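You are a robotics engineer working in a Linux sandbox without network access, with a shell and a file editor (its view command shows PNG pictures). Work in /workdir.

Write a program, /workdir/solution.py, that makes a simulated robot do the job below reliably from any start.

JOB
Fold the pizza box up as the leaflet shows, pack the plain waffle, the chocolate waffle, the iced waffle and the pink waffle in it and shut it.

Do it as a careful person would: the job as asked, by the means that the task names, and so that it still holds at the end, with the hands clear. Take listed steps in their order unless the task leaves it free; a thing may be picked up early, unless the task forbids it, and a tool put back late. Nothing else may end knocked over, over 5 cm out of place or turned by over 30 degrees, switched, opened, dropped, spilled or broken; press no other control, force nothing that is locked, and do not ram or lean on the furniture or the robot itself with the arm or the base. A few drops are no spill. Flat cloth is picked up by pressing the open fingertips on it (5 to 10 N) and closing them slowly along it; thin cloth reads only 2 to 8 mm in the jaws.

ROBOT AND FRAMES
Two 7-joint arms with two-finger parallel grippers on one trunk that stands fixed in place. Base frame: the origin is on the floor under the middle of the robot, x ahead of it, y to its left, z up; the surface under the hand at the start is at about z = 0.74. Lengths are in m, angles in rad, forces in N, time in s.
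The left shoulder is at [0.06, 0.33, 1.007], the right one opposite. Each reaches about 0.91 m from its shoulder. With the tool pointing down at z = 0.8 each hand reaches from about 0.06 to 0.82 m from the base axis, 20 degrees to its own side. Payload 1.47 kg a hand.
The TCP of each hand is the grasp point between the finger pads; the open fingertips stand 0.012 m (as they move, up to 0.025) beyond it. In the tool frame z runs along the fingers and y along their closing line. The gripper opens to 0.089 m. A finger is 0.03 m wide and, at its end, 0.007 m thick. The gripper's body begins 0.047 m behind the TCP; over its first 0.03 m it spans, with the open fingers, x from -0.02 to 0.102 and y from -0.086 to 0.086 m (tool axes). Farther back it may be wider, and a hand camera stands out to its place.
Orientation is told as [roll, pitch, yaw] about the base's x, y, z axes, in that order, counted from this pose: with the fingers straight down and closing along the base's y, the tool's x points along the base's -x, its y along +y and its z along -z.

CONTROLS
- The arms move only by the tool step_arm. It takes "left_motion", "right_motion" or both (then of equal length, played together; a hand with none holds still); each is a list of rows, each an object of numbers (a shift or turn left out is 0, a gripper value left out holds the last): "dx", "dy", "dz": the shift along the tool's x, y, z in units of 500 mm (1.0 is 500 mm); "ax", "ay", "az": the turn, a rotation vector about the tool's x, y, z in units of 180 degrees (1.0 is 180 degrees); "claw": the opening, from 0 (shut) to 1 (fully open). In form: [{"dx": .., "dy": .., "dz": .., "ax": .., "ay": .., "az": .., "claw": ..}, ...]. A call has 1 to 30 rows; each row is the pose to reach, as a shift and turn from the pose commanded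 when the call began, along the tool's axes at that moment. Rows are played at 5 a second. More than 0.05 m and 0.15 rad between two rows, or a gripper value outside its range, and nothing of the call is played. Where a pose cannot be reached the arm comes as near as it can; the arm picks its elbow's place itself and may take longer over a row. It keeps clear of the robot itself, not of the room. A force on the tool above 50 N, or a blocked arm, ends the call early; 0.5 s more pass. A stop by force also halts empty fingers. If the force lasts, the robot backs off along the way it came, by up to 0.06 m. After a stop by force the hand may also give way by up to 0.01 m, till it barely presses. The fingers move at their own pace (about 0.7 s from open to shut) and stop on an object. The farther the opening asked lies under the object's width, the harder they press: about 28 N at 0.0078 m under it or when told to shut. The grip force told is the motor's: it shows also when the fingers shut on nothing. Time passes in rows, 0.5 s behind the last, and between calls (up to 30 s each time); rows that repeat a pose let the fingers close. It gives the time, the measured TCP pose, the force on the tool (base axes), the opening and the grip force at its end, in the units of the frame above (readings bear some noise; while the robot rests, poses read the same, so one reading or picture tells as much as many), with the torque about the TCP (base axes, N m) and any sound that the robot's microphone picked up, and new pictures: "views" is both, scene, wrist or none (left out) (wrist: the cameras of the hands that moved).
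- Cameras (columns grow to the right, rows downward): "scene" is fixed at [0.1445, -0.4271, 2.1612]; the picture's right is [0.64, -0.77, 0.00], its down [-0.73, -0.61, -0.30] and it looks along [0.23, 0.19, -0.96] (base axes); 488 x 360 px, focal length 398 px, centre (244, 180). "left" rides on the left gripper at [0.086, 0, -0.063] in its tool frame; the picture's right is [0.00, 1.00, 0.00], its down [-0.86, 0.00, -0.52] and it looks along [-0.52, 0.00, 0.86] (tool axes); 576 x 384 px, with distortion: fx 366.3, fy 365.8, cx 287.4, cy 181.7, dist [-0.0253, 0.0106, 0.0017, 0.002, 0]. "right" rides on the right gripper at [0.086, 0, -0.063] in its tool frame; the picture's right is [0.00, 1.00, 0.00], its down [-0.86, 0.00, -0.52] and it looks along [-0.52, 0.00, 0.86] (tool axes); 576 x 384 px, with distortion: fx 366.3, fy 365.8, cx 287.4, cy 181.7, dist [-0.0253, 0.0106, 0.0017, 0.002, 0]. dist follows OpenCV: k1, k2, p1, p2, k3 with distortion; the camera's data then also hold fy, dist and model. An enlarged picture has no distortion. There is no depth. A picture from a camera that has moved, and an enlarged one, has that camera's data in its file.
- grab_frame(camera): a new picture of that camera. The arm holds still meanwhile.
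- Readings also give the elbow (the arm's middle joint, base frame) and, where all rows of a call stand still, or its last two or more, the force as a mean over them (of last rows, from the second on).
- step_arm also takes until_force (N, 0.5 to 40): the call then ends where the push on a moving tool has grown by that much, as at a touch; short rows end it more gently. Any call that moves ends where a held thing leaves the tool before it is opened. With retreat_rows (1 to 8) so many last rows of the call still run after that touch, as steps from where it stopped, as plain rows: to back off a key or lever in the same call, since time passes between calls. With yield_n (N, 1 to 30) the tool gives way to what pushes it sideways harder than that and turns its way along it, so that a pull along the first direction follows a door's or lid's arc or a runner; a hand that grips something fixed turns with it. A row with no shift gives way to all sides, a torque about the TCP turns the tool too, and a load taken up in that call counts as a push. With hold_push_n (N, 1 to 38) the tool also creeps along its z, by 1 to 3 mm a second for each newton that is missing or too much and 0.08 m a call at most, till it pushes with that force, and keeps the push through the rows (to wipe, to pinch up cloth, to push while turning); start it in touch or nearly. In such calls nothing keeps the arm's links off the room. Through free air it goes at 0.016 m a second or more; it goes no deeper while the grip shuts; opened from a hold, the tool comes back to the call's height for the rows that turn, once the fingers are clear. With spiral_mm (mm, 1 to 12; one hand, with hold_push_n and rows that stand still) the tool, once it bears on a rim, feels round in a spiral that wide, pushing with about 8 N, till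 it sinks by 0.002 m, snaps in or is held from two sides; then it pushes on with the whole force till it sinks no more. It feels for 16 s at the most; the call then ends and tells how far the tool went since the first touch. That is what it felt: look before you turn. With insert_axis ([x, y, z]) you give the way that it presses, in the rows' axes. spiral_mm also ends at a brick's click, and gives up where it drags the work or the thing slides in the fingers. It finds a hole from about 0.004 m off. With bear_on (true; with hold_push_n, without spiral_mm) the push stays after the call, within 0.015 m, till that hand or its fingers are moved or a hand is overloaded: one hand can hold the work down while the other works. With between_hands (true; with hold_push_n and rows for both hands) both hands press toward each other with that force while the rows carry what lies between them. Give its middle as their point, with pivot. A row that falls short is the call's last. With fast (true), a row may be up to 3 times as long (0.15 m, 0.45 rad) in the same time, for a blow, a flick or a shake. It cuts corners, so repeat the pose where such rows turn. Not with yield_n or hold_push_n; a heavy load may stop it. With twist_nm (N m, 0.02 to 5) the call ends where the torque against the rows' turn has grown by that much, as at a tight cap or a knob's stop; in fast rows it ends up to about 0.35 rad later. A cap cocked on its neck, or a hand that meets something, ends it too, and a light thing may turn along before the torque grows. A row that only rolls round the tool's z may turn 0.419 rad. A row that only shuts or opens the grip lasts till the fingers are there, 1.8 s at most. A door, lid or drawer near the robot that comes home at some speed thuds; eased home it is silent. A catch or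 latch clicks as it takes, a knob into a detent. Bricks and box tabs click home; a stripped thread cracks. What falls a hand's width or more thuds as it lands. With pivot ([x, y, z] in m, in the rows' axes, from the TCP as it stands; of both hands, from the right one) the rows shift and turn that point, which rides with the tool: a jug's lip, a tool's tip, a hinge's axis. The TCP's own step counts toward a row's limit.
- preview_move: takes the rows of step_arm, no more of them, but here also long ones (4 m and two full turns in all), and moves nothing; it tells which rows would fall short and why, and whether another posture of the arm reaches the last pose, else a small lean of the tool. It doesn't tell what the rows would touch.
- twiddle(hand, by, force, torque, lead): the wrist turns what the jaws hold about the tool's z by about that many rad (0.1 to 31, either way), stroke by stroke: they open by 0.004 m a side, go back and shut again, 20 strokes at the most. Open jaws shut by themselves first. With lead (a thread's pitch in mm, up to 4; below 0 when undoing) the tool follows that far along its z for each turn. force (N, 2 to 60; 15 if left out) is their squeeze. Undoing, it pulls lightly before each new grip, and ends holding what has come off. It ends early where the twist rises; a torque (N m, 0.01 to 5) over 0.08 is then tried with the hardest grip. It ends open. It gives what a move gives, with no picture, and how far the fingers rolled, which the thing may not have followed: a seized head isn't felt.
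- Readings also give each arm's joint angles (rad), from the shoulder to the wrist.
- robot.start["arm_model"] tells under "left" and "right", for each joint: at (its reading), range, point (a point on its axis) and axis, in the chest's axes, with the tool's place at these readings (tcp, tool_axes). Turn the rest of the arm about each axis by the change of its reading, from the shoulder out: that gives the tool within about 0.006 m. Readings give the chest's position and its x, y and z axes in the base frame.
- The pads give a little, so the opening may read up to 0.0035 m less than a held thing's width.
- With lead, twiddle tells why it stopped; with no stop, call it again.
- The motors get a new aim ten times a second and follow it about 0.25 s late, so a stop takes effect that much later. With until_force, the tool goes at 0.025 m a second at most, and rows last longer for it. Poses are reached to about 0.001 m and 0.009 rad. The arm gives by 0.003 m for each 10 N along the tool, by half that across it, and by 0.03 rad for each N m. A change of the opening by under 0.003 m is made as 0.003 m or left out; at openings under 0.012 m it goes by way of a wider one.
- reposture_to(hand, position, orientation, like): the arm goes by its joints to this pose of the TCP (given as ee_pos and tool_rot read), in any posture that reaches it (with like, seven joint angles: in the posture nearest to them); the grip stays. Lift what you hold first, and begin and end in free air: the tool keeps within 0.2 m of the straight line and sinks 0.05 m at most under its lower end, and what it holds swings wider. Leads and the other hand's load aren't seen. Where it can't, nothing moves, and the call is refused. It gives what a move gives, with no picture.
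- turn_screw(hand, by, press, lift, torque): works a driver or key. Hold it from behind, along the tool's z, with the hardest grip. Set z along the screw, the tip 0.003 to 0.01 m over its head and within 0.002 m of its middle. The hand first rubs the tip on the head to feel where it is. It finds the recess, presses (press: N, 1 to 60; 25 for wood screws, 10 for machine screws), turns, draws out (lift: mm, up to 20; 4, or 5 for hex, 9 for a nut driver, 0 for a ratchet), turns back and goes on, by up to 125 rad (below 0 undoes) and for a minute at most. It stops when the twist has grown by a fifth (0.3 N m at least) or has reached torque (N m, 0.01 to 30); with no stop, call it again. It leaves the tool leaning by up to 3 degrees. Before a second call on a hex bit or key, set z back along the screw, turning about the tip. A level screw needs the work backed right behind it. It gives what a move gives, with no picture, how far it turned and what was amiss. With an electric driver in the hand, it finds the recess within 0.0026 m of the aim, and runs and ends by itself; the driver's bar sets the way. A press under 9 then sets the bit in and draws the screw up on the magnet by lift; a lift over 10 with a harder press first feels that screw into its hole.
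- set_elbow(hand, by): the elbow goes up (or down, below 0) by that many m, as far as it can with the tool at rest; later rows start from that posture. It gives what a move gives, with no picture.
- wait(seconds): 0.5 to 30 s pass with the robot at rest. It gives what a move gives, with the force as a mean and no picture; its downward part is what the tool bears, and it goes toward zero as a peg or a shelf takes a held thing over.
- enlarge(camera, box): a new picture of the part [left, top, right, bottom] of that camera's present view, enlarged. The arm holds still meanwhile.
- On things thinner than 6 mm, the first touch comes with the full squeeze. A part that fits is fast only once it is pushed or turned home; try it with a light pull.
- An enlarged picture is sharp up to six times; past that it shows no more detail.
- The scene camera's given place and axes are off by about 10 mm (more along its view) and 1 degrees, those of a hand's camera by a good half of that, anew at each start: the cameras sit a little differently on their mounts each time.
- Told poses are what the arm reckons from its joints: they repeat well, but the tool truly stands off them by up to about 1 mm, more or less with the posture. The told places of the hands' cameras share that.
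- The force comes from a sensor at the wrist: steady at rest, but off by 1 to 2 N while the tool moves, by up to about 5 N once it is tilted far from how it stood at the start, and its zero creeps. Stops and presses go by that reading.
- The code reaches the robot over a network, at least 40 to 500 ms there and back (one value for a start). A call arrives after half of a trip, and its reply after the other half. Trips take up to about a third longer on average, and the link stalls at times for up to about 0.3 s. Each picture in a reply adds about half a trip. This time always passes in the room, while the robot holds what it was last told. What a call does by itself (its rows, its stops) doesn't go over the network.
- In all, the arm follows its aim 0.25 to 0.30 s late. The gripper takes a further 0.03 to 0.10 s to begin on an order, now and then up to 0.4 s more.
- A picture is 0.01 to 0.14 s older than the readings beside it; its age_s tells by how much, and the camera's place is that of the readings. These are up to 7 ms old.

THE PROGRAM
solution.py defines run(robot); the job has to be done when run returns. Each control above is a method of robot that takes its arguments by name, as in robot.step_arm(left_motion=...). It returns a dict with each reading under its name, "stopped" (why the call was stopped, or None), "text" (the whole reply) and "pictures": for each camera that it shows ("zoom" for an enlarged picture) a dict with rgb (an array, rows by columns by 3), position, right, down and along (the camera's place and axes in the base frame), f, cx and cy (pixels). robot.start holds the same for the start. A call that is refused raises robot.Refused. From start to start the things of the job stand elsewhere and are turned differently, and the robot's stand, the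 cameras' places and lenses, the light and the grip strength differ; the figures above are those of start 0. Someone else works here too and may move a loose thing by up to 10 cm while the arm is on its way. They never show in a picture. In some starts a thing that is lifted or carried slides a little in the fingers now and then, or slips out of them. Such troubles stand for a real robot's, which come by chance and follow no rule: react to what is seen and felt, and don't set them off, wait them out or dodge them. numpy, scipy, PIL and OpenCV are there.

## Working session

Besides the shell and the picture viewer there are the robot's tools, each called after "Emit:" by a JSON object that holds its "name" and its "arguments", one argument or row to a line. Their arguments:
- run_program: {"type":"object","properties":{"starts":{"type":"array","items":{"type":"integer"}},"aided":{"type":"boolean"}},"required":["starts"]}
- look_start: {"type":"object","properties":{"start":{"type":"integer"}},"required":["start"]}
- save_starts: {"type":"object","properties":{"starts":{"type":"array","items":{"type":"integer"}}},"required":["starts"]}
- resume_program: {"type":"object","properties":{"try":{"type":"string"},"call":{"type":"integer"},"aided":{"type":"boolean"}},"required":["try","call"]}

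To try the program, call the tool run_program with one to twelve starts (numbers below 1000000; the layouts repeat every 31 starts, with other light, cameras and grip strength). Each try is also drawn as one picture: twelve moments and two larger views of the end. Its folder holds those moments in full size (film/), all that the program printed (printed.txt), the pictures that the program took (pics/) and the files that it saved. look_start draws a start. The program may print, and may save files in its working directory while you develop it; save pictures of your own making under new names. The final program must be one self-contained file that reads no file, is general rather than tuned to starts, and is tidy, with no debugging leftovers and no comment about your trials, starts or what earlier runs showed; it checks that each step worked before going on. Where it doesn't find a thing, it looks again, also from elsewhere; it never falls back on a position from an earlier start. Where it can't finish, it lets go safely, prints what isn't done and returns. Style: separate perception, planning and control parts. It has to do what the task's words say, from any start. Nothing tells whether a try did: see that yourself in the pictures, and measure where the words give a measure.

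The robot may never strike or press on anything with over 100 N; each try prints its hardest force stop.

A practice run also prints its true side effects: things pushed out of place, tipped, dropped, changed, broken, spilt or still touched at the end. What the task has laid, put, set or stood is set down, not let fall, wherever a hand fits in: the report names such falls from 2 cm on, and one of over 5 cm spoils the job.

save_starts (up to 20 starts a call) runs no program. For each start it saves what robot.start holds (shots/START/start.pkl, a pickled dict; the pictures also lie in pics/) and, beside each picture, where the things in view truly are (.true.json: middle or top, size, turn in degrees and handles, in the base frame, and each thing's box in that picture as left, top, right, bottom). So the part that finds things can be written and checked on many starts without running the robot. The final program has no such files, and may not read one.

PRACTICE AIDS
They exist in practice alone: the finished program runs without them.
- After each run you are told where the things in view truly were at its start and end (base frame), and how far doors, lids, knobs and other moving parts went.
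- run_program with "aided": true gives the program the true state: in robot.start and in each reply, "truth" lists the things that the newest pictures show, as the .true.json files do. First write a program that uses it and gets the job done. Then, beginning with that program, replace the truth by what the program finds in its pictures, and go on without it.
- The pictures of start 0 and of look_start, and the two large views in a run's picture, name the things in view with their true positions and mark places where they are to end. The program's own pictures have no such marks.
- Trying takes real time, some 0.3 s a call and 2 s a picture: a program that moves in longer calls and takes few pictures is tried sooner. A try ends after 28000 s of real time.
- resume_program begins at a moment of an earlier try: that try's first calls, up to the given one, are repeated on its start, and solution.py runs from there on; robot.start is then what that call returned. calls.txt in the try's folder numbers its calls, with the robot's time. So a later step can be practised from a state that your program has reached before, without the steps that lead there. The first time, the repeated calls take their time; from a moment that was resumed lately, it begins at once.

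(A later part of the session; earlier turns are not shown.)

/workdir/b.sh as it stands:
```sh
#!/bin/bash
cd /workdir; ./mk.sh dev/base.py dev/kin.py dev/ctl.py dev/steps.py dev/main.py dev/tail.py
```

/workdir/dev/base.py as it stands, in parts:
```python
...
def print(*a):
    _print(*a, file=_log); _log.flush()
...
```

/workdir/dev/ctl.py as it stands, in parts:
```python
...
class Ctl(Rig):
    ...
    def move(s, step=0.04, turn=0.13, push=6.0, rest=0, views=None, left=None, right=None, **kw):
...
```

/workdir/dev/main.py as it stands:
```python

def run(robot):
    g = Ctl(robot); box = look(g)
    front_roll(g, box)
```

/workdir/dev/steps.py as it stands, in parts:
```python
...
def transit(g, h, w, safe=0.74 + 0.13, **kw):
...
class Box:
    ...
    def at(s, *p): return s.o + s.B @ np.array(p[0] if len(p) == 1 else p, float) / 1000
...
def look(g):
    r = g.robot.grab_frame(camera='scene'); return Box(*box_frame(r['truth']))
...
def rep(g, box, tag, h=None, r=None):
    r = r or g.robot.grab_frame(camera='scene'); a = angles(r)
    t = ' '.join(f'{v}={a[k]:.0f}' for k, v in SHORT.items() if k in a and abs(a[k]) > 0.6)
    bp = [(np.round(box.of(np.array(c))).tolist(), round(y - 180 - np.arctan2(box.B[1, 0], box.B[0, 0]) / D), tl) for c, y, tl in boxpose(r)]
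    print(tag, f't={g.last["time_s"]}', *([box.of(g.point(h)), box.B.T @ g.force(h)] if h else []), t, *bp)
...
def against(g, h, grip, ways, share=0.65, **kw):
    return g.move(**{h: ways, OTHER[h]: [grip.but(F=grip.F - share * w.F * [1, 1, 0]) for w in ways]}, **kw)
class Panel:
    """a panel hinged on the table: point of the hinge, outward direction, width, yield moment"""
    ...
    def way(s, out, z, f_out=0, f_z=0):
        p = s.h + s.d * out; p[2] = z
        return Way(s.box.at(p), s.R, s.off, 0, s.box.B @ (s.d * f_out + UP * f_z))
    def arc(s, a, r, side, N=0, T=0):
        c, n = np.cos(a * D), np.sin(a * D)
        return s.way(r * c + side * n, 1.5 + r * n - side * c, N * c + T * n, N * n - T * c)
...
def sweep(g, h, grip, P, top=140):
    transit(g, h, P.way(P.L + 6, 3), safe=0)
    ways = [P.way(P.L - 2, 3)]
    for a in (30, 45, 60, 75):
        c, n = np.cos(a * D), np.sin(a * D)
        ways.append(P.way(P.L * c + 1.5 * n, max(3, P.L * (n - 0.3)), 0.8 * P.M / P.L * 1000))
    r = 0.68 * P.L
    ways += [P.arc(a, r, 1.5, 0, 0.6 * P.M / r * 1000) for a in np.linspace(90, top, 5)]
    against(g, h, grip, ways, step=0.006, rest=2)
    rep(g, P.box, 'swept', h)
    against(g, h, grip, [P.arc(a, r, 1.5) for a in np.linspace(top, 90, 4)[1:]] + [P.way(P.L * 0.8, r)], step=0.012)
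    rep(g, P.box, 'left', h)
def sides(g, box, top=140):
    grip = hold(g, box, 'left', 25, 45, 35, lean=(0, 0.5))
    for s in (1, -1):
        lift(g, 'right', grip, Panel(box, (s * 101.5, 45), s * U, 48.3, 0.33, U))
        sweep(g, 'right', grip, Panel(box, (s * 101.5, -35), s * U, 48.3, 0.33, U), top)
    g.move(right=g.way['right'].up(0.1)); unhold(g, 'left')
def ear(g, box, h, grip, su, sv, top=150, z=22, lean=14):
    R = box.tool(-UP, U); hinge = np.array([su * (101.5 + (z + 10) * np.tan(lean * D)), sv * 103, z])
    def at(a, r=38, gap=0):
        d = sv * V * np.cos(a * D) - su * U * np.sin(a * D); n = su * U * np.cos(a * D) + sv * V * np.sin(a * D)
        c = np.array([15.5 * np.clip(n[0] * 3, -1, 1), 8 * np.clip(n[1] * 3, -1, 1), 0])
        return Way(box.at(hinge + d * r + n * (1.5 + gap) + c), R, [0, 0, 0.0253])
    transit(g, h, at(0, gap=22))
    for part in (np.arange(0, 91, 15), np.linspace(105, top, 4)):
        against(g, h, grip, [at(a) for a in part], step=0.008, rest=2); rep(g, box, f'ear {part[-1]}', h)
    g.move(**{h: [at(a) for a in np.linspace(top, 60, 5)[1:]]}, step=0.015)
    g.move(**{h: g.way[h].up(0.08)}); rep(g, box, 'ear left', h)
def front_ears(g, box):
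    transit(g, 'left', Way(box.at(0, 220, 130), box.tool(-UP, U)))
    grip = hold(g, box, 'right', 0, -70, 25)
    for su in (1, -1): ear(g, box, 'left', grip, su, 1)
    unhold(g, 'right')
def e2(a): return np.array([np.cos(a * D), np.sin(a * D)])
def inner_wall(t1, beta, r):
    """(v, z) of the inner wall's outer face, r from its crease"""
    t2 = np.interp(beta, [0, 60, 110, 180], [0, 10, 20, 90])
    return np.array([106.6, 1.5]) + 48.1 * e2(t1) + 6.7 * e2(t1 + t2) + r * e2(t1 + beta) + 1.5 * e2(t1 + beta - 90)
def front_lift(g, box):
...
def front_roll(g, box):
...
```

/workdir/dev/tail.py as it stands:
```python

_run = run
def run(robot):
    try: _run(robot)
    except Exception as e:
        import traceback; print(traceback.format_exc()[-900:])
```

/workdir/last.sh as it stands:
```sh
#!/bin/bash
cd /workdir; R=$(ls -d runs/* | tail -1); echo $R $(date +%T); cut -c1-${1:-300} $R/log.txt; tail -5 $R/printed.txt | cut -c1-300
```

Emit:
{"name": "resume_program", "arguments": {
  "try": "025_start21",
  "call": 65,
  "aided": true
}}

```text
start 21: the program ran to its end; ended at 184 s after 19 calls; force stops 1, the hardest at 52 N; side effects: picnic is still touched; picnic inner is still touched; picture: runs/028_start21/film.png
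truly, at the start (base frame, m): pizza box middle [0.503, -0.113, 0.741], turned 180.0 degrees; plain waffle middle [0.554, 0.261, 0.757], turned 6.0 degrees; pizza box inside top [0.503, -0.115, 0.743], turned 180.0 degrees; chocolate waffle middle [0.466, 0.256, 0.757], turned 1.0 degrees; iced waffle middle [0.547, 0.386, 0.757], turned -1.0 degrees; pink waffle middle [0.459, 0.381, 0.757], turned 5.0 degrees; pizza box right front ear middle [0.378, 0.02, 0.741], turned to -0.0 degrees (shut 90.0, open 0.0); waffle board middle [0.506, 0.321, 0.744], turned 3.0 degrees; pizza box right side middle [0.378, -0.113, 0.741], turned to 0.0 degrees (shut 90.0, open 0.0); pizza box front wall middle [0.503, 0.018, 0.741], turned to -0.0 degrees (shut 90.0, open 0.0); pizza box wall top middle [0.503, 0.045, 0.741], turned to 0.0 degrees (shut 90.0, open 0.0); pizza box inner wall middle [0.503, 0.072, 0.741], turned to 0.0 degrees (shut 90.0, open 0.0); pizza box right back ear middle [0.378, -0.243, 0.741], turned to 0.0 degrees (shut 90.0, open 0.0); pizza box back wall middle [0.503, -0.244, 0.741], turned to -0.0 degrees (shut 90.0, open 0.0); pizza box left front ear middle [0.629, 0.02, 0.741], turned to -0.0 degrees (shut 90.0, open 0.0); pizza box left side middle [0.629, -0.113, 0.741], turned to 0.0 degrees (shut 90.0, open 0.0)
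truly, at the end (base frame, m): pizza box middle [0.503, -0.113, 0.741], turned 180.0 degrees; plain waffle middle [0.554, 0.261, 0.757], turned 6.0 degrees; chocolate waffle middle [0.466, 0.256, 0.757], turned 1.0 degrees; iced waffle middle [0.547, 0.386, 0.757], turned -1.0 degrees; pink waffle middle [0.459, 0.381, 0.757], turned 5.0 degrees; pizza box inner wall middle [0.503, -0.035, 0.793], turned to 84.3 degrees (shut 90.0, open 0.0); pizza box wall top middle [0.503, -0.011, 0.793], turned to 9.4 degrees (shut 90.0, open 0.0); pizza box front wall middle [0.503, -0.008, 0.766], turned to 93.9 degrees (shut 90.0, open 0.0); pizza box back wall middle [0.503, -0.244, 0.741], turned to 0.0 degrees (shut 90.0, open 0.0); pizza box right front ear middle [0.42, -0.029, 0.768], turned to 131.3 degrees (shut 90.0, open 0.0); pizza box left front ear middle [0.587, -0.029, 0.768], turned to 131.8 degrees (shut 90.0, open 0.0); pizza box left side middle [0.608, -0.113, 0.765], turned to 82.2 degrees (shut 90.0, open 0.0); pizza box right side middle [0.399, -0.113, 0.765], turned to 82.2 degrees (shut 90.0, open 0.0); pizza box left back ear middle [0.608, -0.243, 0.765], turned to -1.2 degrees (shut 90.0, open 0.0); pizza box right back ear middle [0.398, -0.243, 0.765], turned to -0.9 degrees (shut 90.0, open 0.0); pizza box lid middle [0.503, -0.369, 0.742], turned to -0.0 degrees (shut 90.0, open 0.0)
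truly, parts that move: pizza box right front ear turns from 90 (shut) to 0 (open) degrees: -0 at the start, -0 to 141.5 on the way, 131.3 at the end; pizza box right side turns from 90 (shut) to 0 (open) degrees: 0 at the start, 0 to 84.3 on the way, 82.2 at the end; pizza box front wall turns from 90 (shut) to 0 (open) degrees: -0 at the start, -0 to 93.9 on the way, 93.9 at the end; pizza box wall top turns from 90 (shut) to 0 (open) degrees: 0 at the start, 0 to 12.2 on the way, 9.4 at the end; pizza box inner wall turns from 90 (shut) to 0 (open) degrees: 0 at the start, 0 to 84.8 on the way, 84.3 at the end; pizza box right back ear turns from 90 (shut) to 0 (open) degrees: 0 at the start, -0.9 to 0 on the way, -0.9 at the end; pizza box back wall turns from 90 (shut) to 0 (open) degrees: -0 at the start, -0 to -0 on the way, 0 at the end; pizza box left front ear turns from 90 (shut) to 0 (open) degrees: -0 at the start, -0 to 141.3 on the way, 131.8 at the end
```

```bash
cd /workdir; ./last.sh
```

```text
runs/028_start21 21:18:46
A t=165.9 [ -0.5 159.3  63.2] [-0.5  2.1 -1. ] LS=67 RS=66 LF=78 RF=78 LB=-1 RB=-1 FW=32 WT=8 IW=48 ([0.0, 0.0, 1.0], 0, 0)
B (45, 60) t=169.1 [ -2.1 139.7  72.3] [0.1 2.7 1.3] LS=67 RS=66 LF=78 RF=78 LB=-1 RB=-1 FW=47 WT=9 IW=53 ([0.0, 0.0, 1.0], 0, 0)
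B (52, 75) t=171.6 [ -2.8 124.8  69.5] [1.6 3.  3.5] LS=67 RS=66 LF=78 RF=78 LB=-1 RB=-1 FW=52 WT=12 IW=64 ([0.0, 0.0, 1.0], 0, 0)
B (56, 95) t=174.2 [ -2.8 111.6  62.8] [0.9 2.3 6. ] LS=67 RS=67 LF=81 RF=82 LB=-1 RB=-1 FW=57 WT=12 IW=82 ([0.0, 0.0, 1.0], 0, 0)
B (60, 120) t=177.0 [-2.8 93.5 60.2] [-5.6 -2.4 25.9] LS=69 RS=69 LF=107 RF=108 LB=-1 RB=-1 FW=74 WT=11 IW=84 ([0.0, 0.0, 1.0], 0, 0)
B (68, 135) t=179.4 [-2.8 84.3 57.1] [-6.1 -7.4 30.6] LS=74 RS=74 LF=123 RF=123 LB=-1 RB=-1 FW=84 WT=11 IW=84 ([0.0, 0.0, 1.0], 0, 0)
B (80, 145) t=181.7 [-2.4 75.3 52. ] [-8.4 -8.9 33.7] LS=84 RS=84 LF=141 RF=142 LB=-1 RB=-1 FW=94 WT=11 IW=85 ([0.0, 0.0, 1.0], 0, 0)
  note: ['stopped in row 5 (left hand): the force on the tool passed its limit at 52 N (the readings are from after the stop); the commanded pose is now the measured one']
Traceback (most recent call last):
  File "solution.py", line 365, in run
    try: _run(robot)
         ~~~~^^^^^^^
  File "solution.py", line 361, in run
    front_roll(g, box)
    ~~~~~~~~~~^^^^^^^^
  File "solution.py", line 355, in front_roll
    against(g, h, grip, [roller(box, *a)], step=0.004, rest=2); rep(g, box, f'B {a[:2]}', h)
    ~~~~~~~^^^^^^^^^^^^^^^^^^^^^^^^^^^^^^^^^^^^^^^^^^^^^^^^^^^
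  File "solution.py", line 267, in against
    return g.move(**{h: ways, OTHER[h]: [grip.but(F=grip.F - share * w.F * [1, 1, 0]) for w in ways]}, **kw)
           ~~~~~~^^^^^^^^^^^^^^^^^^^^^^^^^^^^^^^^^^^^^^^^^^^^^^^^^^^^^^^^^^^^^^^^^^^^^^^^^^^^^^^^^^^^^^^^^^^
  File "solution.py", line 211, in move
    if (r['stopped'] and not kw) or 'out of reach' in r['text']: raise Stop()
                                                                 ^^^^^^^^^^^^
<run_path>.Stop
```

```bash
cd /workdir; for r in runs/01[5-9]* runs/02[0-3]*; do echo == $r; cut -c1-200 $r/log.txt | grep -v note | head -32; done | head -150; cat tmp/geo.py | head -30
```

```text
== runs/015_start21
  posture right [ 0.4  0.5 -0.1  1.5 -0.   1.2  1.7] [0.391, 0.494, -0.103, 1.545, 0.01, 1.162, 1.723] None
  posture left [0.4 0.4 0.1 1.8 0.6 0.8 1.7] [0.401, 0.358, 0.066, 1.834, 0.585, 0.806, 1.653] None
[3]  t=13.2 | l p=[573.5 -61.2  35.9] e=[ 0.5  0.1 -0.2] F=[-0.2 -0.2  0. ] o=0.0 | r p=[ 617.8 -138.7   19.8] e=[ 0.   0.1 -0.7] F=[ 0.  -0.1  0. ] o=0.0889
[4] touch t=14.8 | l p=[572.8 -61.5  31.8] e=[0. 0. 0.] F=[ 0.  -0.2  0.9] o=0.0 | r p=[ 617.8 -138.7   20.4] e=[ 0.   0.1 -0.1] F=[-0.1 -0.1  0. ] o=0.0889
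[156.5  -4.9   0.6] [-0.2  0.   0.6]
[6] hold t=18.8 | l p=[572.7 -61.4  31.3] e=[ 3.9 -1.9 18.5] F=[-6.1  3.8 25.2] o=0.0 | r p=[ 617.7 -138.4   16.7] e=[-0.6  0.4  0.7] F=[ 0.2 -0.2  0. ] o=0.0889
lift [146.3  -6.7   5.9] [150.4 -37.4   7.5] [10.7  0.2 -1.8] [-7.8  4.5 25.9] 6.6 [([0.501, -0.112, 0.741], 179.0, 0)]
roll [142.6  -6.    7.4] [146.5 -35.9   0.4] [ 2.9 -1.2  2. ] [-7.7  4.2 25.6] -0.0 [([0.5, -0.111, 0.741], 178.0, 0)]
yaw [148.   -7.1   8.3] [143.4 -37.    1.3] [ 9.3 -1.4 -0.1] [-8.7  4.5 26.2] 1.1 [([0.499, -0.11, 0.741], 177.0, 0)]
138.43479871342845 -34.86072127556418 -1.8977285115666653
ramp [144.  -10.3  15.9] [136.3 -39.    7.1] [10.3 -2.4 -0.7] [-10.6   5.4  27.2] 6.3 [([0.495, -0.107, 0.741], 175.0, 0)]
(126, 10) [133.   -5.7  19.1] [125.1 -34.4  10.2] [ 0.  -0.2  0.3] [-10.2   5.1  26.8] 0.0 [([0.494, -0.106, 0.741], 174.0, 0)]
(120, 17) [127.1  -6.6  25.7] [119.2 -35.3  16.8] [-0.  -0.3  0.1] [-10.    5.   26.7] 0.0 [([0.494, -0.106, 0.741], 174.0, 0)]
== runs/016_start21
  posture right [ 0.5 -0.3  0.   2.8  0.   0.3  2.1] [0.478, -0.344, 0.084, 2.843, 0.054, 0.283, 2.054] None
  posture left [ 0.6  0.1 -0.   2.2  0.7  0.7  1.7] [0.77, 0.068, -0.187, 2.229, 0.693, 0.679, 1.649] None
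[3]  t=14.3 | l p=[447.7 -66.   35.5] e=[-0.3  0.3 -0.6] F=[-0.2 -0.2  0. ] o=0.0 | r p=[ 385.5 -134.6   14.1] e=[-0.2  0.3  0.2] F=[0.2 0.2 0.4] o=0.0889
[4] touch t=16.0 | l p=[447.6 -66.1  31.8] e=[0. 0. 0.] F=[ 0.  -0.3  0.3] o=0.0 | r p=[ 385.5 -134.6   14. ] e=[-0.2  0.3  0.1] F=[0.2 0.1 0.2] o=0.0889
[5] hold t=18.2 | l p=[447.6 -65.9  31.2] e=[ 4.  -1.8 20.4] F=[-8.6  8.6 34.3] o=0.0 | r p=[ 385.  -134.4   14.3] e=[-0.7  0.5  0.4] F=[0.2 0.  0.3] o=0.0889
(-140, -10) [-143.   -35.4  -10.1] [-3.6 -1.8 -0.8] [-6.2  6.6 32.9] 0.8 [([0.505, -0.113, 0.741], -180.0, 0)]
(-137, 2) [-140.   -36.7    0.3] [-5.2 -1.6 -4.2] [-3.8  4.8 31.5] 13.5 [([0.507, -0.113, 0.741], -179.0, 0)]
(-131, 11) [-136.1  -37.1    8.5] [-7.  -3.  -3.3] [-3.3  4.8 32.7] 23.2 [([0.508, -0.113, 0.741], -179.0, 0)]
(-123, 19) [-131.2  -37.    14.2] [-10.6  -5.8  -0.9] [-1.4  4.3 31.8] 31.2 [([0.51, -0.113, 0.741], -179.0, 0)]
(-148, 8) [-148.2  -35.     8.6] [-0.1 -0.1  0.1] [-1.5  4.3 31.9] 12.6 [([0.51, -0.113, 0.741], -179.0, 0)]
(-123, 21) [-124.   -34.6   21.3] [ 0.1 -0.2  0.2] [-0.1  4.  31.1] 13.0 [([0.512, -0.112, 0.741], -178.0, 0)]
(-112, 30) [-112.4  -34.5   30.3] [ 0.1 -0.1  0.1] [-0.   3.9 31.1] 13.0 [([0.512, -0.112, 0.741], -178.0, 0)]
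(-140, 20) [-140.7  -34.6   20.5] [ 0.  -0.1  0.2] [-0.   4.  31.1] 13.0 [([0.512, -0.112, 0.741], -178.0, 0)]
(-112, 32) [-112.9  -34.9   32.5] [ 0.1  0.  -0.1] [-0.   3.9 31.1] 13.0 [([0.512, -0.112, 0.741], -178.0, 0)]
(-100, 38) [-100.4  -34.3   38.1] [-0.  -0.4  0.1] [-0.   3.9 31.1] 13.0 [([0.512, -0.112, 0.741], -178.0, 0)]
(-135, 35) [-134.9  -34.8   35.2] [ 0.1 -0.1  0. ] [ 0.   3.8 31. ] 13.0 [([0.512, -0.112, 0.741], -178.0, 0)]
(-100, 39) [-101.   -34.3   39.2] [ 0.2 -0.2  0.1] [ 0.   3.8 31. ] 13.0 [([0.512, -0.112, 0.741], -178.0, 0)]
(-87, 39) [-87.6 -34.9  39.1] [-0.  -0.1 -0.1] [ 0.   3.7 31. ] 13.0 [([0.512, -0.112, 0.741], -178.0, 0)]
(-130, 39) [-130.4  -34.7   38.9] [ 0.1 -0.3 -0. ] [ 0.   3.7 31. ] 13.0 [([0.512, -0.112, 0.741], -178.0, 0)]
(-87, 39) [-87.7 -34.6  38.7] [ 0.1 -0.1 -0.1] [ 0.1  3.6 30.9] 13.0 [([0.512, -0.112, 0.741], -178.0, 0)]
(-74, 34) [-74.4 -34.4  34. ] [ 0.1 -0.1  0.2] [ 0.   3.6 30.9] 13.0 [([0.512, -0.112, 0.741], -178.0, 0)]
(-120, 38) [-120.5  -34.6   37.6] [ 0.1 -0.1  0.1] [ 0.1  3.5 30.9] 13.0 [([0.512, -0.112, 0.741], -178.0, 0)]
(-74, 34) [-74.5 -34.3  34.1] [ 0.  -0.1  0.1] [ 0.1  3.5 30.9] 13.0 [([0.512, -0.112, 0.741], -178.0, 0)]
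(-66, 24) [-66.8 -34.4  24.5] [ 0.2 -0.1 -0.2] [ 0.1  3.4 30.9] 13.0 [([0.512, -0.112, 0.741], -178.0, 0)]
(-115, 38) [-116.3  -34.3   38. ] [ 0.1 -0.2  0.1] [ 0.1  3.4 30.8] 13.0 [([0.512, -0.112, 0.741], -178.0, 0)]
{'right side': 13.0, 'front wall': 0.0, 'right front ear': -0.0, 'wall top': -0.0, 'right back ear': 0.0, 'inner wall': -0.0, 'back wall': 0.0, 'left side': 0.0, 'left front ear': 0.0, 'left back ear'
== runs/017_start21
  posture right [ 0.3  0.7  0.1  1.1 -0.1  1.3  0.4] [0.295, 0.744, 0.065, 1.121, -0.037, 1.306, 0.353] None
  posture left [ 0.7  0.2 -0.   2.1  0.5  0.5  1.8] [0.698, 0.182, -0.073, 2.122, 0.515, 0.494, 1.74] None
[3]  t=11.9 | l p=[ 518.1 -103.    36.1] e=[-0.4 -0.1 -0.3] F=[-0.3  0.1  0.2] o=0.0 | r p=[ 675.4 -112.8   28.6] e=[ 0.2  0.2 -0.3] F=[-0.2  0.   0. ] o=0.0
[4] touch t=14.2 | l p=[ 518.2 -102.9   31.5] e=[0. 0. 0.] F=[-0.3  0.   0.7] o=0.0 | r p=[ 675.4 -112.5   28.7] e=[ 0.2  0.5 -0.2] F=[-0.3  0.   0. ] o=0.0
[156.5   0.3   0.4] [-0.3  0.   0.4]
[6] hold t=18.6 | l p=[ 521.2 -105.5   30.6] e=[ 3.  -2.6 21.1] F=[-7.5  6.3 28.6] o=0.0 | r p=[ 675.5 -112.4   25.6] e=[-0.3  0.2  0.4] F=[-0.1  0.1  0.1] o=0.0
[146.   -3.6   2.4] [20.1 -0.4  0.4] [-11.7   5.2  30.6]
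5 [133.1  -0.    3.1] [ 0.3 -0.2  0. ] [-11.2   4.8  29.8] -0.0 [([0.5, -0.118, 0.741], 179.0, 0)]
[9] off t=24.5 | l p=[ 518.  -108.2   30.5] e=[-0.2 -5.3 21. ] F=[-11.2   4.6  29.9] o=0.0 | r p=[ 677.1 -112.8   70.1] e=[-2.1  0.2  0.2] F=[ 0.   0.2 -0.1] o=0.0
{'left side': -0.0, 'front wall': 0.1, 'back wall': 0.0, 'right side': 0.1, 'left front ear': 0.1, 'wall top': -0.0, 'left back ear': 0.2, 'inner wall': -0.0, 'right back ear': 0.1} [([0.5, -0.118, 0.
== runs/018_start21
  posture right [ 0.1  0.7 -0.   1.3  0.   1.1  0. ] [0.068, 0.665, -0.028, 1.34, 0.014, 1.14, 0.038] None
right (0, 0, 4) [-0.1  0.   3.4] [-0.1 -0.2 -0.1] [ 1. -3.  0.]
right (0, 0, 0) [0.2 0.  0.1] [-0.1  0.1  0.1] [-3.  0.  0.]
right (0, 0, -4) [ 0.5  0.  -0.3] [-3.3 -0.2  5.9] [-1.  7.  0.]
right (0, 0, -10) [ 1.2  0.  -0.2] [-7.7 -0.  14.9] [ 2. 24. -1.]
right (0, 0, -16) [ 1.2  0.  -0.2] [-14.3  -0.3  24.3] [ 1. 38. -1.]
right (4, 0, -16) [ 4.8  0.2 -0.1] [-14.8  -0.7  24.8] [ 1. 37. -1.]
right (8, 0, -16) [ 8.5  0.2 -0.1] [-14.1  -0.3  24.3] [-1. 41. -2.]
right (0, 0, -16) [8.  0.2 0.1] [ 3.9 -0.6 16.9] [ 1. 15.  2.]
right (-6, 0, -16) [4.3 0.1 0.3] [ 8.7 -0.3 14.8] [ 3. -1.  1.]
right (0, 0, -16) [4.7 0.1 0. ] [-2.9 -0.7 19.2] [-1. 36.  1.]
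right (0, 6, -16) [ 4.8  0.2 -0.1] [-3.8 -5.4 20.3] [-10.  40.  11.]
right (0, -6, -16) [ 4.8  0.  -0.1] [-3.5  4.8 19.9] [ 11.  39. -10.]
right (0, 0, -16) [ 4.8  0.1 -0.1] [-3.9 -0.2 20.3] [ 0. 39.  3.]
right (0, 0, -8) [4.7 0.1 0.1] [ 3.5 -0.4  7.7] [1. 4. 2.]
right (0, 0, 10) [ 0.   0.3 10.1] [0.1 0.1 0.2] [-1.  1.  0.]
  posture right [-0.7 -0.1  0.2  2.5 -0.5  0.7  1.5] [-0.562, -0.093, 0.084, 2.468, -0.546, 0.661, 1.511] None
right (0, 0, 4) [ 0.6 -0.2  5.1] [-0.7  0.6  3.4] [3. 5. 1.]
right (0, 0, 0) [ 0.5 -0.2  5.1] [-2.2  1.3 10.8] [10. 10.  1.]
right (0, 0, -4) [ 0.6 -0.2  5.1] [-7.1  2.1 20.8] [18. 23.  5.]
right (0, 0, -10) [ 0.6 -0.3  5. ] [-12.1   6.5  35.6] [35. 38.  3.]
right (0, 0, -16) [ 1.4 -0.3  5.2] [-1.6  1.9  5. ] [6. 7. 0.]
right (4, 0, -16) [2.2 0.1 5.3] [-1.2  0.9  2.8] [5. 1. 1.]
right (8, 0, -16) [ 3.4 -0.4  5.2] [-2.8  2.9  6.9] [9. 6. 3.]
right (0, 0, -16) [ 3.3 -0.4  5.2] [-3.9  3.   8.8] [14. 15.  1.]
right (-6, 0, -16) [ 2.9 -0.2  5.2] [-8.   8.8 49.1] [13. 19. -1.]
right (0, 0, -16) [ 3.3 -0.2  5.2] [-2.8  2.2  6.6] [10. 15. -1.]
right (0, 6, -16) [3.4 0.  5.2] [-13.7   1.   49.4] [ 8. 15.  0.]
right (0, -6, -16) [ 3.8 -0.7  5.1] [-2.8  2.3  7.1] [13. 17. -1.]
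right (0, 0, -16) [ 3.9 -0.8  5.2] [-4.3  2.5  8.4] [12. 10.  2.]
right (0, 0, -8) [ 4.1 -0.9  5.4] [-8.2  5.4 33.8] [31. 21.  1.]
right (0, 0, 10) [ 0.4 -0.4  8.5] [ 0.2 -0.1  0.1] [0. 1. 0.]
== runs/019_start21
  posture right [ 0.4  0.7 -0.1  1.1  0.1  1.3  0.3] [0.389, 0.73, -0.089, 1.145, 0.068, 1.285, 0.302] None
  posture left [ 0.7  0.2 -0.   2.1  0.5  0.5  1.8] [0.646, 0.204, -0.007, 2.072, 0.471, 0.51, 1.794] None
[4] hold t=14.5 | l p=[ 523.  -116.4   30.5] e=[ 8.8 -7.  28.3] F=[-1.6  0.1 32.6] o=0.0 | r p=[ 673.4 -113.2   25.1] e=[0.4 0.2 2.6] F=[1.2 0.4 2.7] o=0.0
[149.8  -0.9  -0.2] [12.   0.8  2.9] [-6.3  0.  33.2] [([0.504, -0.113, 0.741], 180.0, 0)]
0 [149.6  -0.9  -0. ] [21.7  0.2  2. ] [20.  0.] [-13.5  -0.4  32.7] 0.1 [([0.504, -0.113, 0.741], 180.0, 0)]
4 [149.1  -0.5   2.9] [22.4  0.1 -0.5] [20.1 -0.2] [-13.8  -0.2  32.7] 3.7 [([0.504, -0.113, 0.741], 180.0, 0)]
10 [148.5  -0.8   8. ] [21.6 -0.1 -0.8] [20.4 -0.4] [-13.9  -0.1  32.8] 9.9 [([0.503, -0.113, 0.741], 180.0, 0)]
18 [146.6  -0.7  15.3] [21.6 -0.7  0.4] [21.2 -0.5] [-14.4  -0.7  32.8] 18.9 [([0.503, -0.113, 0.741], 180.0, 0)]
30 [142.8  -0.8  24. ] [20.9 -0.7  4.8] [20.8  3.9] [-14.4  -0.7  32.6] 30.6 [([0.503, -0.113, 0.741], 180.0, 0)]
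45 [135.5  -0.9  33.6] [18.4 -0.6 10.2] [19.1  9.2] [-13.8   0.1  33.7] 45.3 [([0.503, -0.113, 0.741], 180.0, 0)]
[12] off t=30.4 | l p=[ 523.1 -116.5   30.6] e=[ 6.1 -4.9 19.5] F=[-1.2  0.3 23.1] o=0.0 | r p=[ 674.  -112.3   65. ] e=[ 0.1  0.7 -0. ] F=[ 0.3 -0.2  0. ] o=0.0
{'left side': 19.9, 'back wall': 0.0, 'front wall': 0.0, 'right side': 0.0, 'left front ear': 0.0, 'left back ear': 0.0, 'wall top': -0.0, 'inner wall': -0.0, 'right back ear': 0.0, 'right front ear':
(140, 12) [141.4  -0.1  17. ] [ 6.2 -0.7  0.2] [-4.6  0.3 23.3] 34.4 [([0.503, -0.113, 0.741], 180.0, 0)]
(124, 26) [125.6  -0.1  32. ] [ 8.3 -0.8  3.5] [-4.6  0.2 23.3] 60.6 [([0.503, -0.113, 0.741], 180.0, 0)]
(105, 33) [102.7   0.7  32.7] [ 6.2 -0.   0.6] [-6.6  1.4 24.4] 90.1 [([0.503, -0.113, 0.741], 180.0, 0)]
(98, 33) [94.5  0.7 32.2] [ 6.3 -0.2  0.3] [-6.9  0.6 23.2] 104.9 [([0.503, -0.113, 0.741], 180.0, 0)]
(115, 33) [115.    0.5  32.9] [ 2.   0.6 -0.1] [-0.9  0.  23.1] 74.8 [([0.503, -0.113, 0.741], 180.0, 0)]
(91, 33) [86.3 -0.4 29.3] [ 6.5 -0.4  0.5] [-6.9  0.7 23.3] 120.0 [([0.503, -0.113, 0.741], 180.0, 0)]
(115, 33) [114.7   0.3  33.1] [ 0.8 -0.3  0. ] [-1.1  0.2 23.4] 75.5 [([0.503, -0.113, 0.741], 180.0, 0)]
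(86, 32) [80.8 -0.2 28.3] [ 5.7 -0.5  1.2] [-6.4  0.8 23.2] 129.2 [([0.503, -0.113, 0.741], 180.0, 0)]
(115, 30) [114.4   0.5  30.6] [ 1.  -0.  -0.1] [-0.8  0.2 23.3] 75.7 [([0.503, -0.113, 0.741], 180.0, 0)]
== runs/020_start21
dict_keys(['stopped', 'text', 'time_s', 'left_ee_pos', 'left_tool_rot', 'left_ft_force', 'left_mean force', 'left_ft_torque', 'left_opening', 'left_grasp_force', 'left_joint angles', 'left_elbow', 'ri
(150, 30) [150.3  -0.5  29.6] [ 0.2 -0.2 -0. ] 68.3
68.3
(112, 30) [111.5  -0.4  29.6] [1.4 0.1 0.5] 79.3
(102, 30) [101.2  -0.1  29.4] [ 3.1 -0.2  0.9] 93.8
(85, 30) [83.8 -0.4 28.4] [5.3 0.2 0.7] 124.8
(70, 24) [73.6 -0.9 26.2] [11.8  0.2  5. ] 139.5
(150, 30) [150.1  -0.2  29.6] [ 0.2 -0.1  0.1] 76.2
(102, 30) [100.8   0.2  29.8] [ 2.3 -0.1  0.4] 94.2
(70, 24) [73.4 -1.4 26.3] [12.4 -0.3  4.9] 139.5
(65, 10) [70.8 -1.3 22.7] [ 6.7 -3.5 23.1] 146.2
(65, 7) [69.3 -1.2 17.4] [ 4.7 -4.5 30.5] 154.5
(70, 50) [69.8 -0.1 49.9] [0.  0.1 0. ] 87.8
(150, 50) [149.9  -0.8  50. ] [ 0.3 -0.1 -0.1] 84.2
84.2
== runs/021_start21
== runs/022_start21
Traceback (most recent call last):
  File "solution.py", line 331, in run
    try: _run(robot)
         ~~~~^^^^^^^
  File "solution.py", line 325, in run
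    sides(g, box); print('CALL', g.n)
    ~~~~~^^^^^^^^
  File "solution.py", line 301, in sides
    grip = hold(g, box, 'left', 25, 45, 35, lean=(0, 0.5))
  File "solution.py", line 261, in hold
    transit(g, h, w.up(0.006))
    ~~~~~~~^^^^^^^^^^^^^^^^^^^
  File "solution.py", line 242, in transit
    return g.move(**{h: ways + [w]}, **kw)
           ~~~~~~^^^^^^^^^^^^^^^^^^^^^^^^^
  File "solution.py", line 211, in move
    if (r['stopped'] and not kw) or 'out of reach' in r['text']: raise Stop()
                                                                 ^^^^^^^^^^^^
<run_path>.Stop

== runs/023_start21
lifted t=31.4 [135.2  45.   34.2] [17.5 -1.4  9.5] LS=46 ([0.0, 0.0, 1.0], -360, 0)
swept t=42.1 [ 78.3 -33.9  25.2] [4.4 0.1 7. ] LS=136 LF=-2 LB=-2 ([0.0, 0.0, 1.0], 0, 0)
left t=45.6 [141.  -36.6  33.3] [ 0.  -0.7 -0.2] LS=72 LF=-1 LB=-1 ([0.0, 0.0, 1.0], 0, 0)
lifted t=57.0 [-132.3   44.5   34.3] [-13.7  -0.5   7. ] LS=72 RS=49 LF=-1 LB=-1 ([0.0, 0.0, 1.0], 0, 0)
import json,numpy as np,collections
D=collections.defaultdict(list)
for i in range(31):
    th={}
    for c in ['scene','left','right']:
        for t in json.load(open(f'shots/{i}/pics/000_{c}.true.json'))['things']: th[t['name']]=t
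    b=th['pizza box']; c=np.array(b['centre'][:2])
    # refine yaw from the pivots
    ps=np.radians(b['yaw']-180)
    if 'pizza box front wall' in th and 'pizza box back wall' in th:
        d=np.array(th['pizza box front wall']['pivot'][:2])-th['pizza box back wall']['pivot'][:2]
        ps2=np.arctan2(-d[0],d[1]); ps=ps+0.5*((ps2-ps+np.pi)%(2*np.pi)-np.pi)
    R=np.array([[np.cos(ps),np.sin(ps)],[-np.sin(ps),np.cos(ps)]])
    for n,t in th.items():
        if not n.startswith('pizza box '): continue
        for k in ('centre','pivot','top'):
            if k in t: D[n,k].append(R@(np.array(t[k][:2])-c))
        if 'handles' in t: D[n,'handle'].append(R@(np.array(t['handles'][0][:2])-c))
        if 'shut_open' in t: D[n,'so'].append(np.array(t['shut_open'])/1000)
for k in sorted(D): print(k,len(D[k]),np.round(np.mean(D[k],0)*1000,1),np.round(np.std(D[k],0)*1000,1))
```

```bash
cd /workdir; cut -c1-200 runs/023*/log.txt | grep -v note; cut -c1-200 runs/025*/log.txt| grep -v note | head -12; cat runs/023*/calls.txt | awk '{printf "%s:%s:%s ", $1,$2,substr($4,1,1)}'; python3 tmp/geo.py | grep -i "ear\|wing\|flap" | grep -v top
```

```text
lifted t=31.4 [135.2  45.   34.2] [17.5 -1.4  9.5] LS=46 ([0.0, 0.0, 1.0], -360, 0)
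swept t=42.1 [ 78.3 -33.9  25.2] [4.4 0.1 7. ] LS=136 LF=-2 LB=-2 ([0.0, 0.0, 1.0], 0, 0)
left t=45.6 [141.  -36.6  33.3] [ 0.  -0.7 -0.2] LS=72 LF=-1 LB=-1 ([0.0, 0.0, 1.0], 0, 0)
lifted t=57.0 [-132.3   44.5   34.3] [-13.7  -0.5   7. ] LS=72 RS=49 LF=-1 LB=-1 ([0.0, 0.0, 1.0], 0, 0)
swept t=67.0 [-76.  -35.2  24.8] [-5.7  0.   7.8] LS=72 RS=137 LF=-1 RF=-5 LB=-1 RB=-5 ([1.0, 0.0, 1.0], -360, 0)
left t=70.5 [-139.8  -34.4   32.6] [0.3 0.  0. ] LS=72 RS=72 LF=-1 RF=-1 LB=-1 RB=-1 ([1.0, 0.0, 1.0], -360, 0)
CALL 21
ear 90 t=94.9 [ 72.2 112.9  23. ] [ 0.7  1.1 -0.3] LS=78 RS=72 LF=101 RF=-1 LB=-1 RB=-1 ([0.0, 0.0, 1.0], -360, 0)
ear 150.0 t=98.1 [73.3 79.1 22.6] [-0.2  0.6 -0.5] LS=67 RS=72 LF=147 RF=-1 LB=-1 RB=-1 ([0.0, 0.0, 1.0], -360, 0)
ear left t=102.6 [ 93.3 130.9 102. ] [ 0.4 -0.1  0.3] LS=67 RS=72 LF=78 LB=-1 RB=-1 ([0.0, 0.0, 1.0], -360, 0)
ear 90 t=111.3 [-71.2 112.2  22.6] [0.3 0.9 0.1] LS=67 RS=79 LF=78 RF=102 LB=-1 RB=-1 ([0.0, 0.0, 1.0], -360, 0)
ear 150.0 t=114.5 [-73.2  78.2  23.2] [0.5 0.7 0.2] LS=67 RS=66 LF=78 RF=148 LB=-1 RB=-1 ([0.0, 0.0, 1.0], -360, 0)
ear left t=118.1 [-92.2 131.5 101.7] [ 0.3 -0.5 -0.7] LS=67 RS=66 RF=79 LB=-1 RB=-1 ([0.0, 0.0, 1.0], 0, 0)
pre t=134.8 [ -0.3 207.1  -0.3] [-3.1 20.6  4.1] LS=67 RS=66 LF=78 RF=79 LB=-1 RB=-1 ([0.0, 0.0, 1.0], 0, 0)
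lift t=137.5 [ -0.3 204.7  14.3] [-1.  20.5  2.4] LS=67 RS=66 LF=78 RF=79 LB=-1 RB=-1 WT=9 IW=8 ([0.0, 0.0, 1.0], 0, 0)
lift t=140.1 [ -0.4 196.3  30.7] [-3.  19.   9.7] LS=67 RS=66 LF=78 RF=79 LB=-1 RB=-1 WT=15 IW=25 ([0.0, 0.0, 1.0], 0, 0)
lift t=143.1 [ -0.5 177.5  44.1] [-0.3  8.8 12.6] LS=67 RS=66 LF=78 RF=79 LB=-1 RB=-1 WT=8 IW=61 ([0.0, 0.0, 1.0], 0, 0)
off t=145.6 [  0.4 211.7  42.6] [-0.1 -0.2  0. ] LS=67 RS=66 LF=78 RF=79 LB=-1 RB=-1 IW=29 ([0.0, 0.0, 1.0], 0, 0)
CALL 10
A t=160.0 [  0.1 199.8   7. ] [0.  1.9 0.1] LS=67 RS=66 LF=78 RF=79 LB=-1 RB=-1 WT=1 IW=31 ([0.0, 0.0, 1.0], 0, 0)
A t=162.5 [  0.2 186.3  31.1] [ 0.   1.3 -1. ] LS=67 RS=66 LF=78 RF=79 LB=-1 RB=-1 FW=10 WT=5 IW=40 ([0.0, 0.0, 1.0], 0, 0)
A t=164.9 [  0.2 173.   49. ] [-1.1  1.6 -1.2] LS=67 RS=66 LF=78 RF=79 LB=-1 RB=-1 FW=19 WT=8 IW=46 ([0.0, 0.0, 1.0], 0, 0)
A t=167.2 [ -0.1 157.8  63.7] [-0.6  2.  -0.8] LS=67 RS=66 LF=78 RF=79 LB=-1 RB=-1 FW=32 WT=8 IW=48 ([0.0, 0.0, 1.0], 0, 0)
B 0 0.0 22.7 t=169.8 [ -0.2 138.4  70.2] [0.7 3.  0.4] LS=67 RS=66 LF=78 RF=79 LB=-1 RB=-1 FW=42 WT=10 IW=56 ([0.0, 0.0, 1.0], 0, 0)
B 0 0.0 23.3 t=172.4 [ -0.3 121.5  72.8] [0.4 2.5 2.5] LS=67 RS=66 LF=78 RF=79 LB=-1 RB=-1 FW=52 WT=11 IW=60 ([0.0, 0.0, 1.0], 0, 0)
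1:6.8:s 2:11.7:s 3:14.0:s 4:22.3:s 5:24.0:s 6:27.2:s 7:31.4:s 8:31.7:g 9:33.4:s 10:36.0:s 11:42.1:s 12:42.3:g 13:45.6:s 14:45.9:g 15:49.6:s 16:52.8:s 17:57.0:s 18:57.3:g 19:59.0:s 20:60.9:s 21:67.0:s 22:67.3:g 23:70.5:s 24:70.8:g 25:72.3:s 26:74.7:s 27:76.2:s 28:80.6:s 29:85.4:s 30:87.6:s 31:90.5:s 32:94.9:s 33:95.2:g 34:98.1:s 35:98.4:g 36:100.6:s 37:102.6:s 38:102.8:g 39:106.9:s 40:111.3:s 41:111.6:g 42:114.5:s 43:114.8:g 44:116.9:s 45:118.1:s 46:118.4:g 47:120.7:s 48:122.1:s 49:123.1:s ('pizza box left back ear', 'centre') 8 [ 125.5 -130.2] [0.8 0.4]
('pizza box left back ear', 'handle') 8 [ 115.7 -150.7] [0.6 0.6]
('pizza box left back ear', 'pivot') 8 [ 126.4 -103.1] [0.6 0.3]
('pizza box left back ear', 'so') 8 [90.  0.] [0. 0.]
('pizza box left front ear', 'centre') 16 [125.6 132.3] [0.7 0.6]
('pizza box left front ear', 'handle') 16 [116.  154.8] [0.6 0.5]
('pizza box left front ear', 'pivot') 16 [126.4 103. ] [0.5 0.6]
('pizza box left front ear', 'so') 16 [90.  0.] [0. 0.]
('pizza box right back ear', 'centre') 29 [-125.6 -130.1] [0.6 0.6]
('pizza box right back ear', 'handle') 29 [-121.3 -150.5] [0.6 0.5]
('pizza box right back ear', 'pivot') 29 [-126.4 -103.1] [0.6 0.6]
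('pizza box right back ear', 'so') 29 [90.  0.] [0. 0.]
('pizza box right front ear', 'centre') 30 [-125.5  132.5] [0.7 0.5]
('pizza box right front ear', 'handle') 30 [-121.1  155.2] [0.8 0.6]
('pizza box right front ear', 'pivot') 30 [-126.1  103.2] [0.6 0.6]
('pizza box right front ear', 'so') 30 [90.  0.] [0. 0.]
('pizza box right lid wing', 'centre') 15 [-116.1 -259.5] [0.7 0.4]
('pizza box right lid wing', 'handle') 15 [-129.1 -270. ] [0.6 0.5]
('pizza box right lid wing', 'pivot') 15 [ -97.2 -256.2] [0.5 0.4]
('pizza box right lid wing', 'so') 15 [90.  0.] [0. 0.]
```

```bash
cd /workdir; python3 - <<'E'
s=open('dev/steps.py').read()
a=s.index('    r = 0.68 * P.L'); b=s.index("def sides")
s=s[:a]+'''    def on(a, load=1):
        r = P.L * np.interp(a, [90, 120], [0.68, 0.88])
        return P.arc(a, r, 1.5, 0, load * np.interp(a, [135, 140, 146, 155], [0.2, 0.4, 0.8, 1.1]) / r * 1000)
    ways += [on(a) for a in (90, 105, 120, 135, 140, 146, top)]
    against(g, h, grip, ways, step=0.006, rest=2)
    rep(g, P.box, 'swept', h)
    against(g, h, grip, [on(a, 0) for a in (140, 120, 105, 90)] + [P.way(P.L * 0.8, 33)], step=0.012)
    rep(g, P.box, 'left', h)
'''+s[b:]
s=s.replace("def sides(g, box, top=140)","def sides(g, box, top=154)")
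s=s.replace('''    for su in (1, -1): ear(g, box, 'left', grip, su, 1)
''','''    for su in (1, -1):
        ear(g, box, 'left', grip, su, 1, lean=5)
        P = Panel(box, (su * 101.5, 70), su * U, 48.3, 0.33, U)
        transit(g, 'left', P.way(25, 30), safe=0.74 + 0.07)
        g.move(left=[P.arc(94, 30, 1.5), P.arc(94, 30, 1.5)], step=0.006); g.move(left=[P.way(25, 30), P.way(25, 70)]); rep(g, box, 'nudged')
''')
s=s.replace("transit(g, h, at(0, gap=22))","transit(g, h, at(0, gap=22), safe=0.74 + 0.07)")
open('dev/steps.py','w').write(s)
open('dev/main.py','w').write('''
def run(robot):
    g = Ctl(robot); box = look(g)
    sides(g, box); print('CALL', g.n)
    front_ears(g, box); print('CALL', g.n)
    front_lift(g, box)
    front_roll(g, box)
''')
E
./b.sh
```

```text
(no output)
```

Emit:
{"name": "run_program", "arguments": {
  "starts": [21],
  "aided": true
}}

```text
start 21: the program ran to its end; ended at 17 s after 5 calls; force stops 1, the hardest at 50 N; side effects: picnic is still touched; picture: runs/029_start21/film.png
truly, at the start (base frame, m): pizza box middle [0.503, -0.113, 0.741], turned 180.0 degrees; plain waffle middle [0.554, 0.261, 0.757], turned 6.0 degrees; pizza box inside top [0.503, -0.115, 0.743], turned 180.0 degrees; chocolate waffle middle [0.466, 0.256, 0.757], turned 1.0 degrees; iced waffle middle [0.547, 0.386, 0.757], turned -1.0 degrees; pink waffle middle [0.459, 0.381, 0.757], turned 5.0 degrees; pizza box right front ear middle [0.378, 0.02, 0.741], turned to -0.0 degrees (shut 90.0, open 0.0); waffle board middle [0.506, 0.321, 0.744], turned 3.0 degrees; pizza box right side middle [0.378, -0.113, 0.741], turned to 0.0 degrees (shut 90.0, open 0.0); pizza box front wall middle [0.503, 0.018, 0.741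], turned to -0.0 degrees (shut 90.0, open 0.0); pizza box wall top middle [0.503, 0.045, 0.741], turned to 0.0 degrees (shut 90.0, open 0.0); pizza box inner wall middle [0.503, 0.072, 0.741], turned to 0.0 degrees (shut 90.0, open 0.0); pizza box right back ear middle [0.378, -0.243, 0.741], turned to 0.0 degrees (shut 90.0, open 0.0); pizza box back wall middle [0.503, -0.244, 0.741], turned to -0.0 degrees (shut 90.0, open 0.0); pizza box left front ear middle [0.629, 0.02, 0.741], turned to -0.0 degrees (shut 90.0, open 0.0); pizza box left side middle [0.629, -0.113, 0.741], turned to 0.0 degrees (shut 90.0, open 0.0)
truly, at the end (base frame, m): pizza box middle [0.503, -0.112, 0.741], turned -180.0 degrees; plain waffle middle [0.554, 0.261, 0.757], turned 6.0 degrees; pizza box inside top [0.503, -0.114, 0.743], turned -180.0 degrees; chocolate waffle middle [0.466, 0.256, 0.757], turned 1.0 degrees; iced waffle middle [0.547, 0.386, 0.757], turned -1.0 degrees; pink waffle middle [0.459, 0.381, 0.757], turned 5.0 degrees; pizza box front wall middle [0.503, 0.019, 0.742], turned to 0.0 degrees (shut 90.0, open 0.0); pizza box left side middle [0.629, -0.112, 0.742], turned to 0.0 degrees (shut 90.0, open 0.0); pizza box wall top middle [0.503, 0.046, 0.742], turned to -0.0 degrees (shut 90.0, open 0.0); pizza box left front ear middle [0.629, 0.021, 0.742], turned to 0.0 degrees (shut 90.0, open 0.0); pizza box inner wall middle [0.503, 0.073, 0.742], turned to -0.0 degrees (shut 90.0, open 0.0); pizza box right side middle [0.378, -0.112, 0.742], turned to 0.0 degrees (shut 90.0, open 0.0); pizza box right front ear middle [0.378, 0.021, 0.742], turned to 0.0 degrees (shut 90.0, open 0.0); pizza box back wall middle [0.503, -0.243, 0.741], turned to -0.0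 degrees (shut 90.0, open 0.0); pizza box left back ear middle [0.629, -0.242, 0.742], turned to 0.0 degrees (shut 90.0, open 0.0); pizza box right back ear middle [0.378, -0.242, 0.742], turned to 0.0 degrees (shut 90.0, open 0.0)
truly, parts that move: pizza box right front ear turns from 90 (shut) to 0 (open) degrees: -0 at the start, -0 to -0 on the way, 0 at the end; pizza box right side turns from 90 (shut) to 0 (open) degrees: 0 at the start, 0 to 0 on the way, 0 at the end; pizza box front wall turns from 90 (shut) to 0 (open) degrees: -0 at the start, -0 to -0 on the way, 0 at the end; pizza box wall top turns from 90 (shut) to 0 (open) degrees: 0 at the start, 0 to 0 on the way, -0 at the end; pizza box inner wall turns from 90 (shut) to 0 (open) degrees: 0 at the start, 0 to 0 on the way, -0 at the end; pizza box right back ear turns from 90 (shut) to 0 (open) degrees: 0 at the start, 0 to 0 on the way, 0 at the end; pizza box back wall turns from 90 (shut) to 0 (open) degrees: -0 at the start, -0 to -0 on the way, -0 at the end; pizza box left front ear turns from 90 (shut) to 0 (open) degrees: -0 at the start, -0 to -0 on the way, 0 at the end
```

```bash
cd /workdir; ./last.sh 200
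```

```text
runs/029_start21 21:21:40
  note: ['the left wrist leant on something, up to 12 N', 'stopped in row 5 (left hand): the force on the tool passed its limit at 50 N (the readings are from after the stop); the commanded pose is no
Traceback (most recent call last):
  File "solution.py", line 374, in run
    try: _run(robot)
         ~~~~^^^^^^^
  File "solution.py", line 367, in run
    sides(g, box); print('CALL', g.n)
    ~~~~~^^^^^^^^
  File "solution.py", line 305, in sides
    lift(g, 'right', grip, Panel(box, (s * 101.5, 45), s * U, 48.3, 0.33, U))
    ~~~~^^^^^^^^^^^^^^^^^^^^^^^^^^^^^^^^^^^^^^^^^^^^^^^^^^^^^^^^^^^^^^^^^^^^^
  File "solution.py", line 281, in lift
    transit(g, h, P.way(P.L + 6, 4))
    ~~~~~~~^^^^^^^^^^^^^^^^^^^^^^^^^
  File "solution.py", line 242, in transit
    return g.move(**{h: ways + [w]}, **kw)
           ~~~~~~^^^^^^^^^^^^^^^^^^^^^^^^^
  File "solution.py", line 211, in move
    if (r['stopped'] and not kw) or 'out of reach' in r['text']: raise Stop()
                                                                 ^^^^^^^^^^^^
<run_path>.Stop
```

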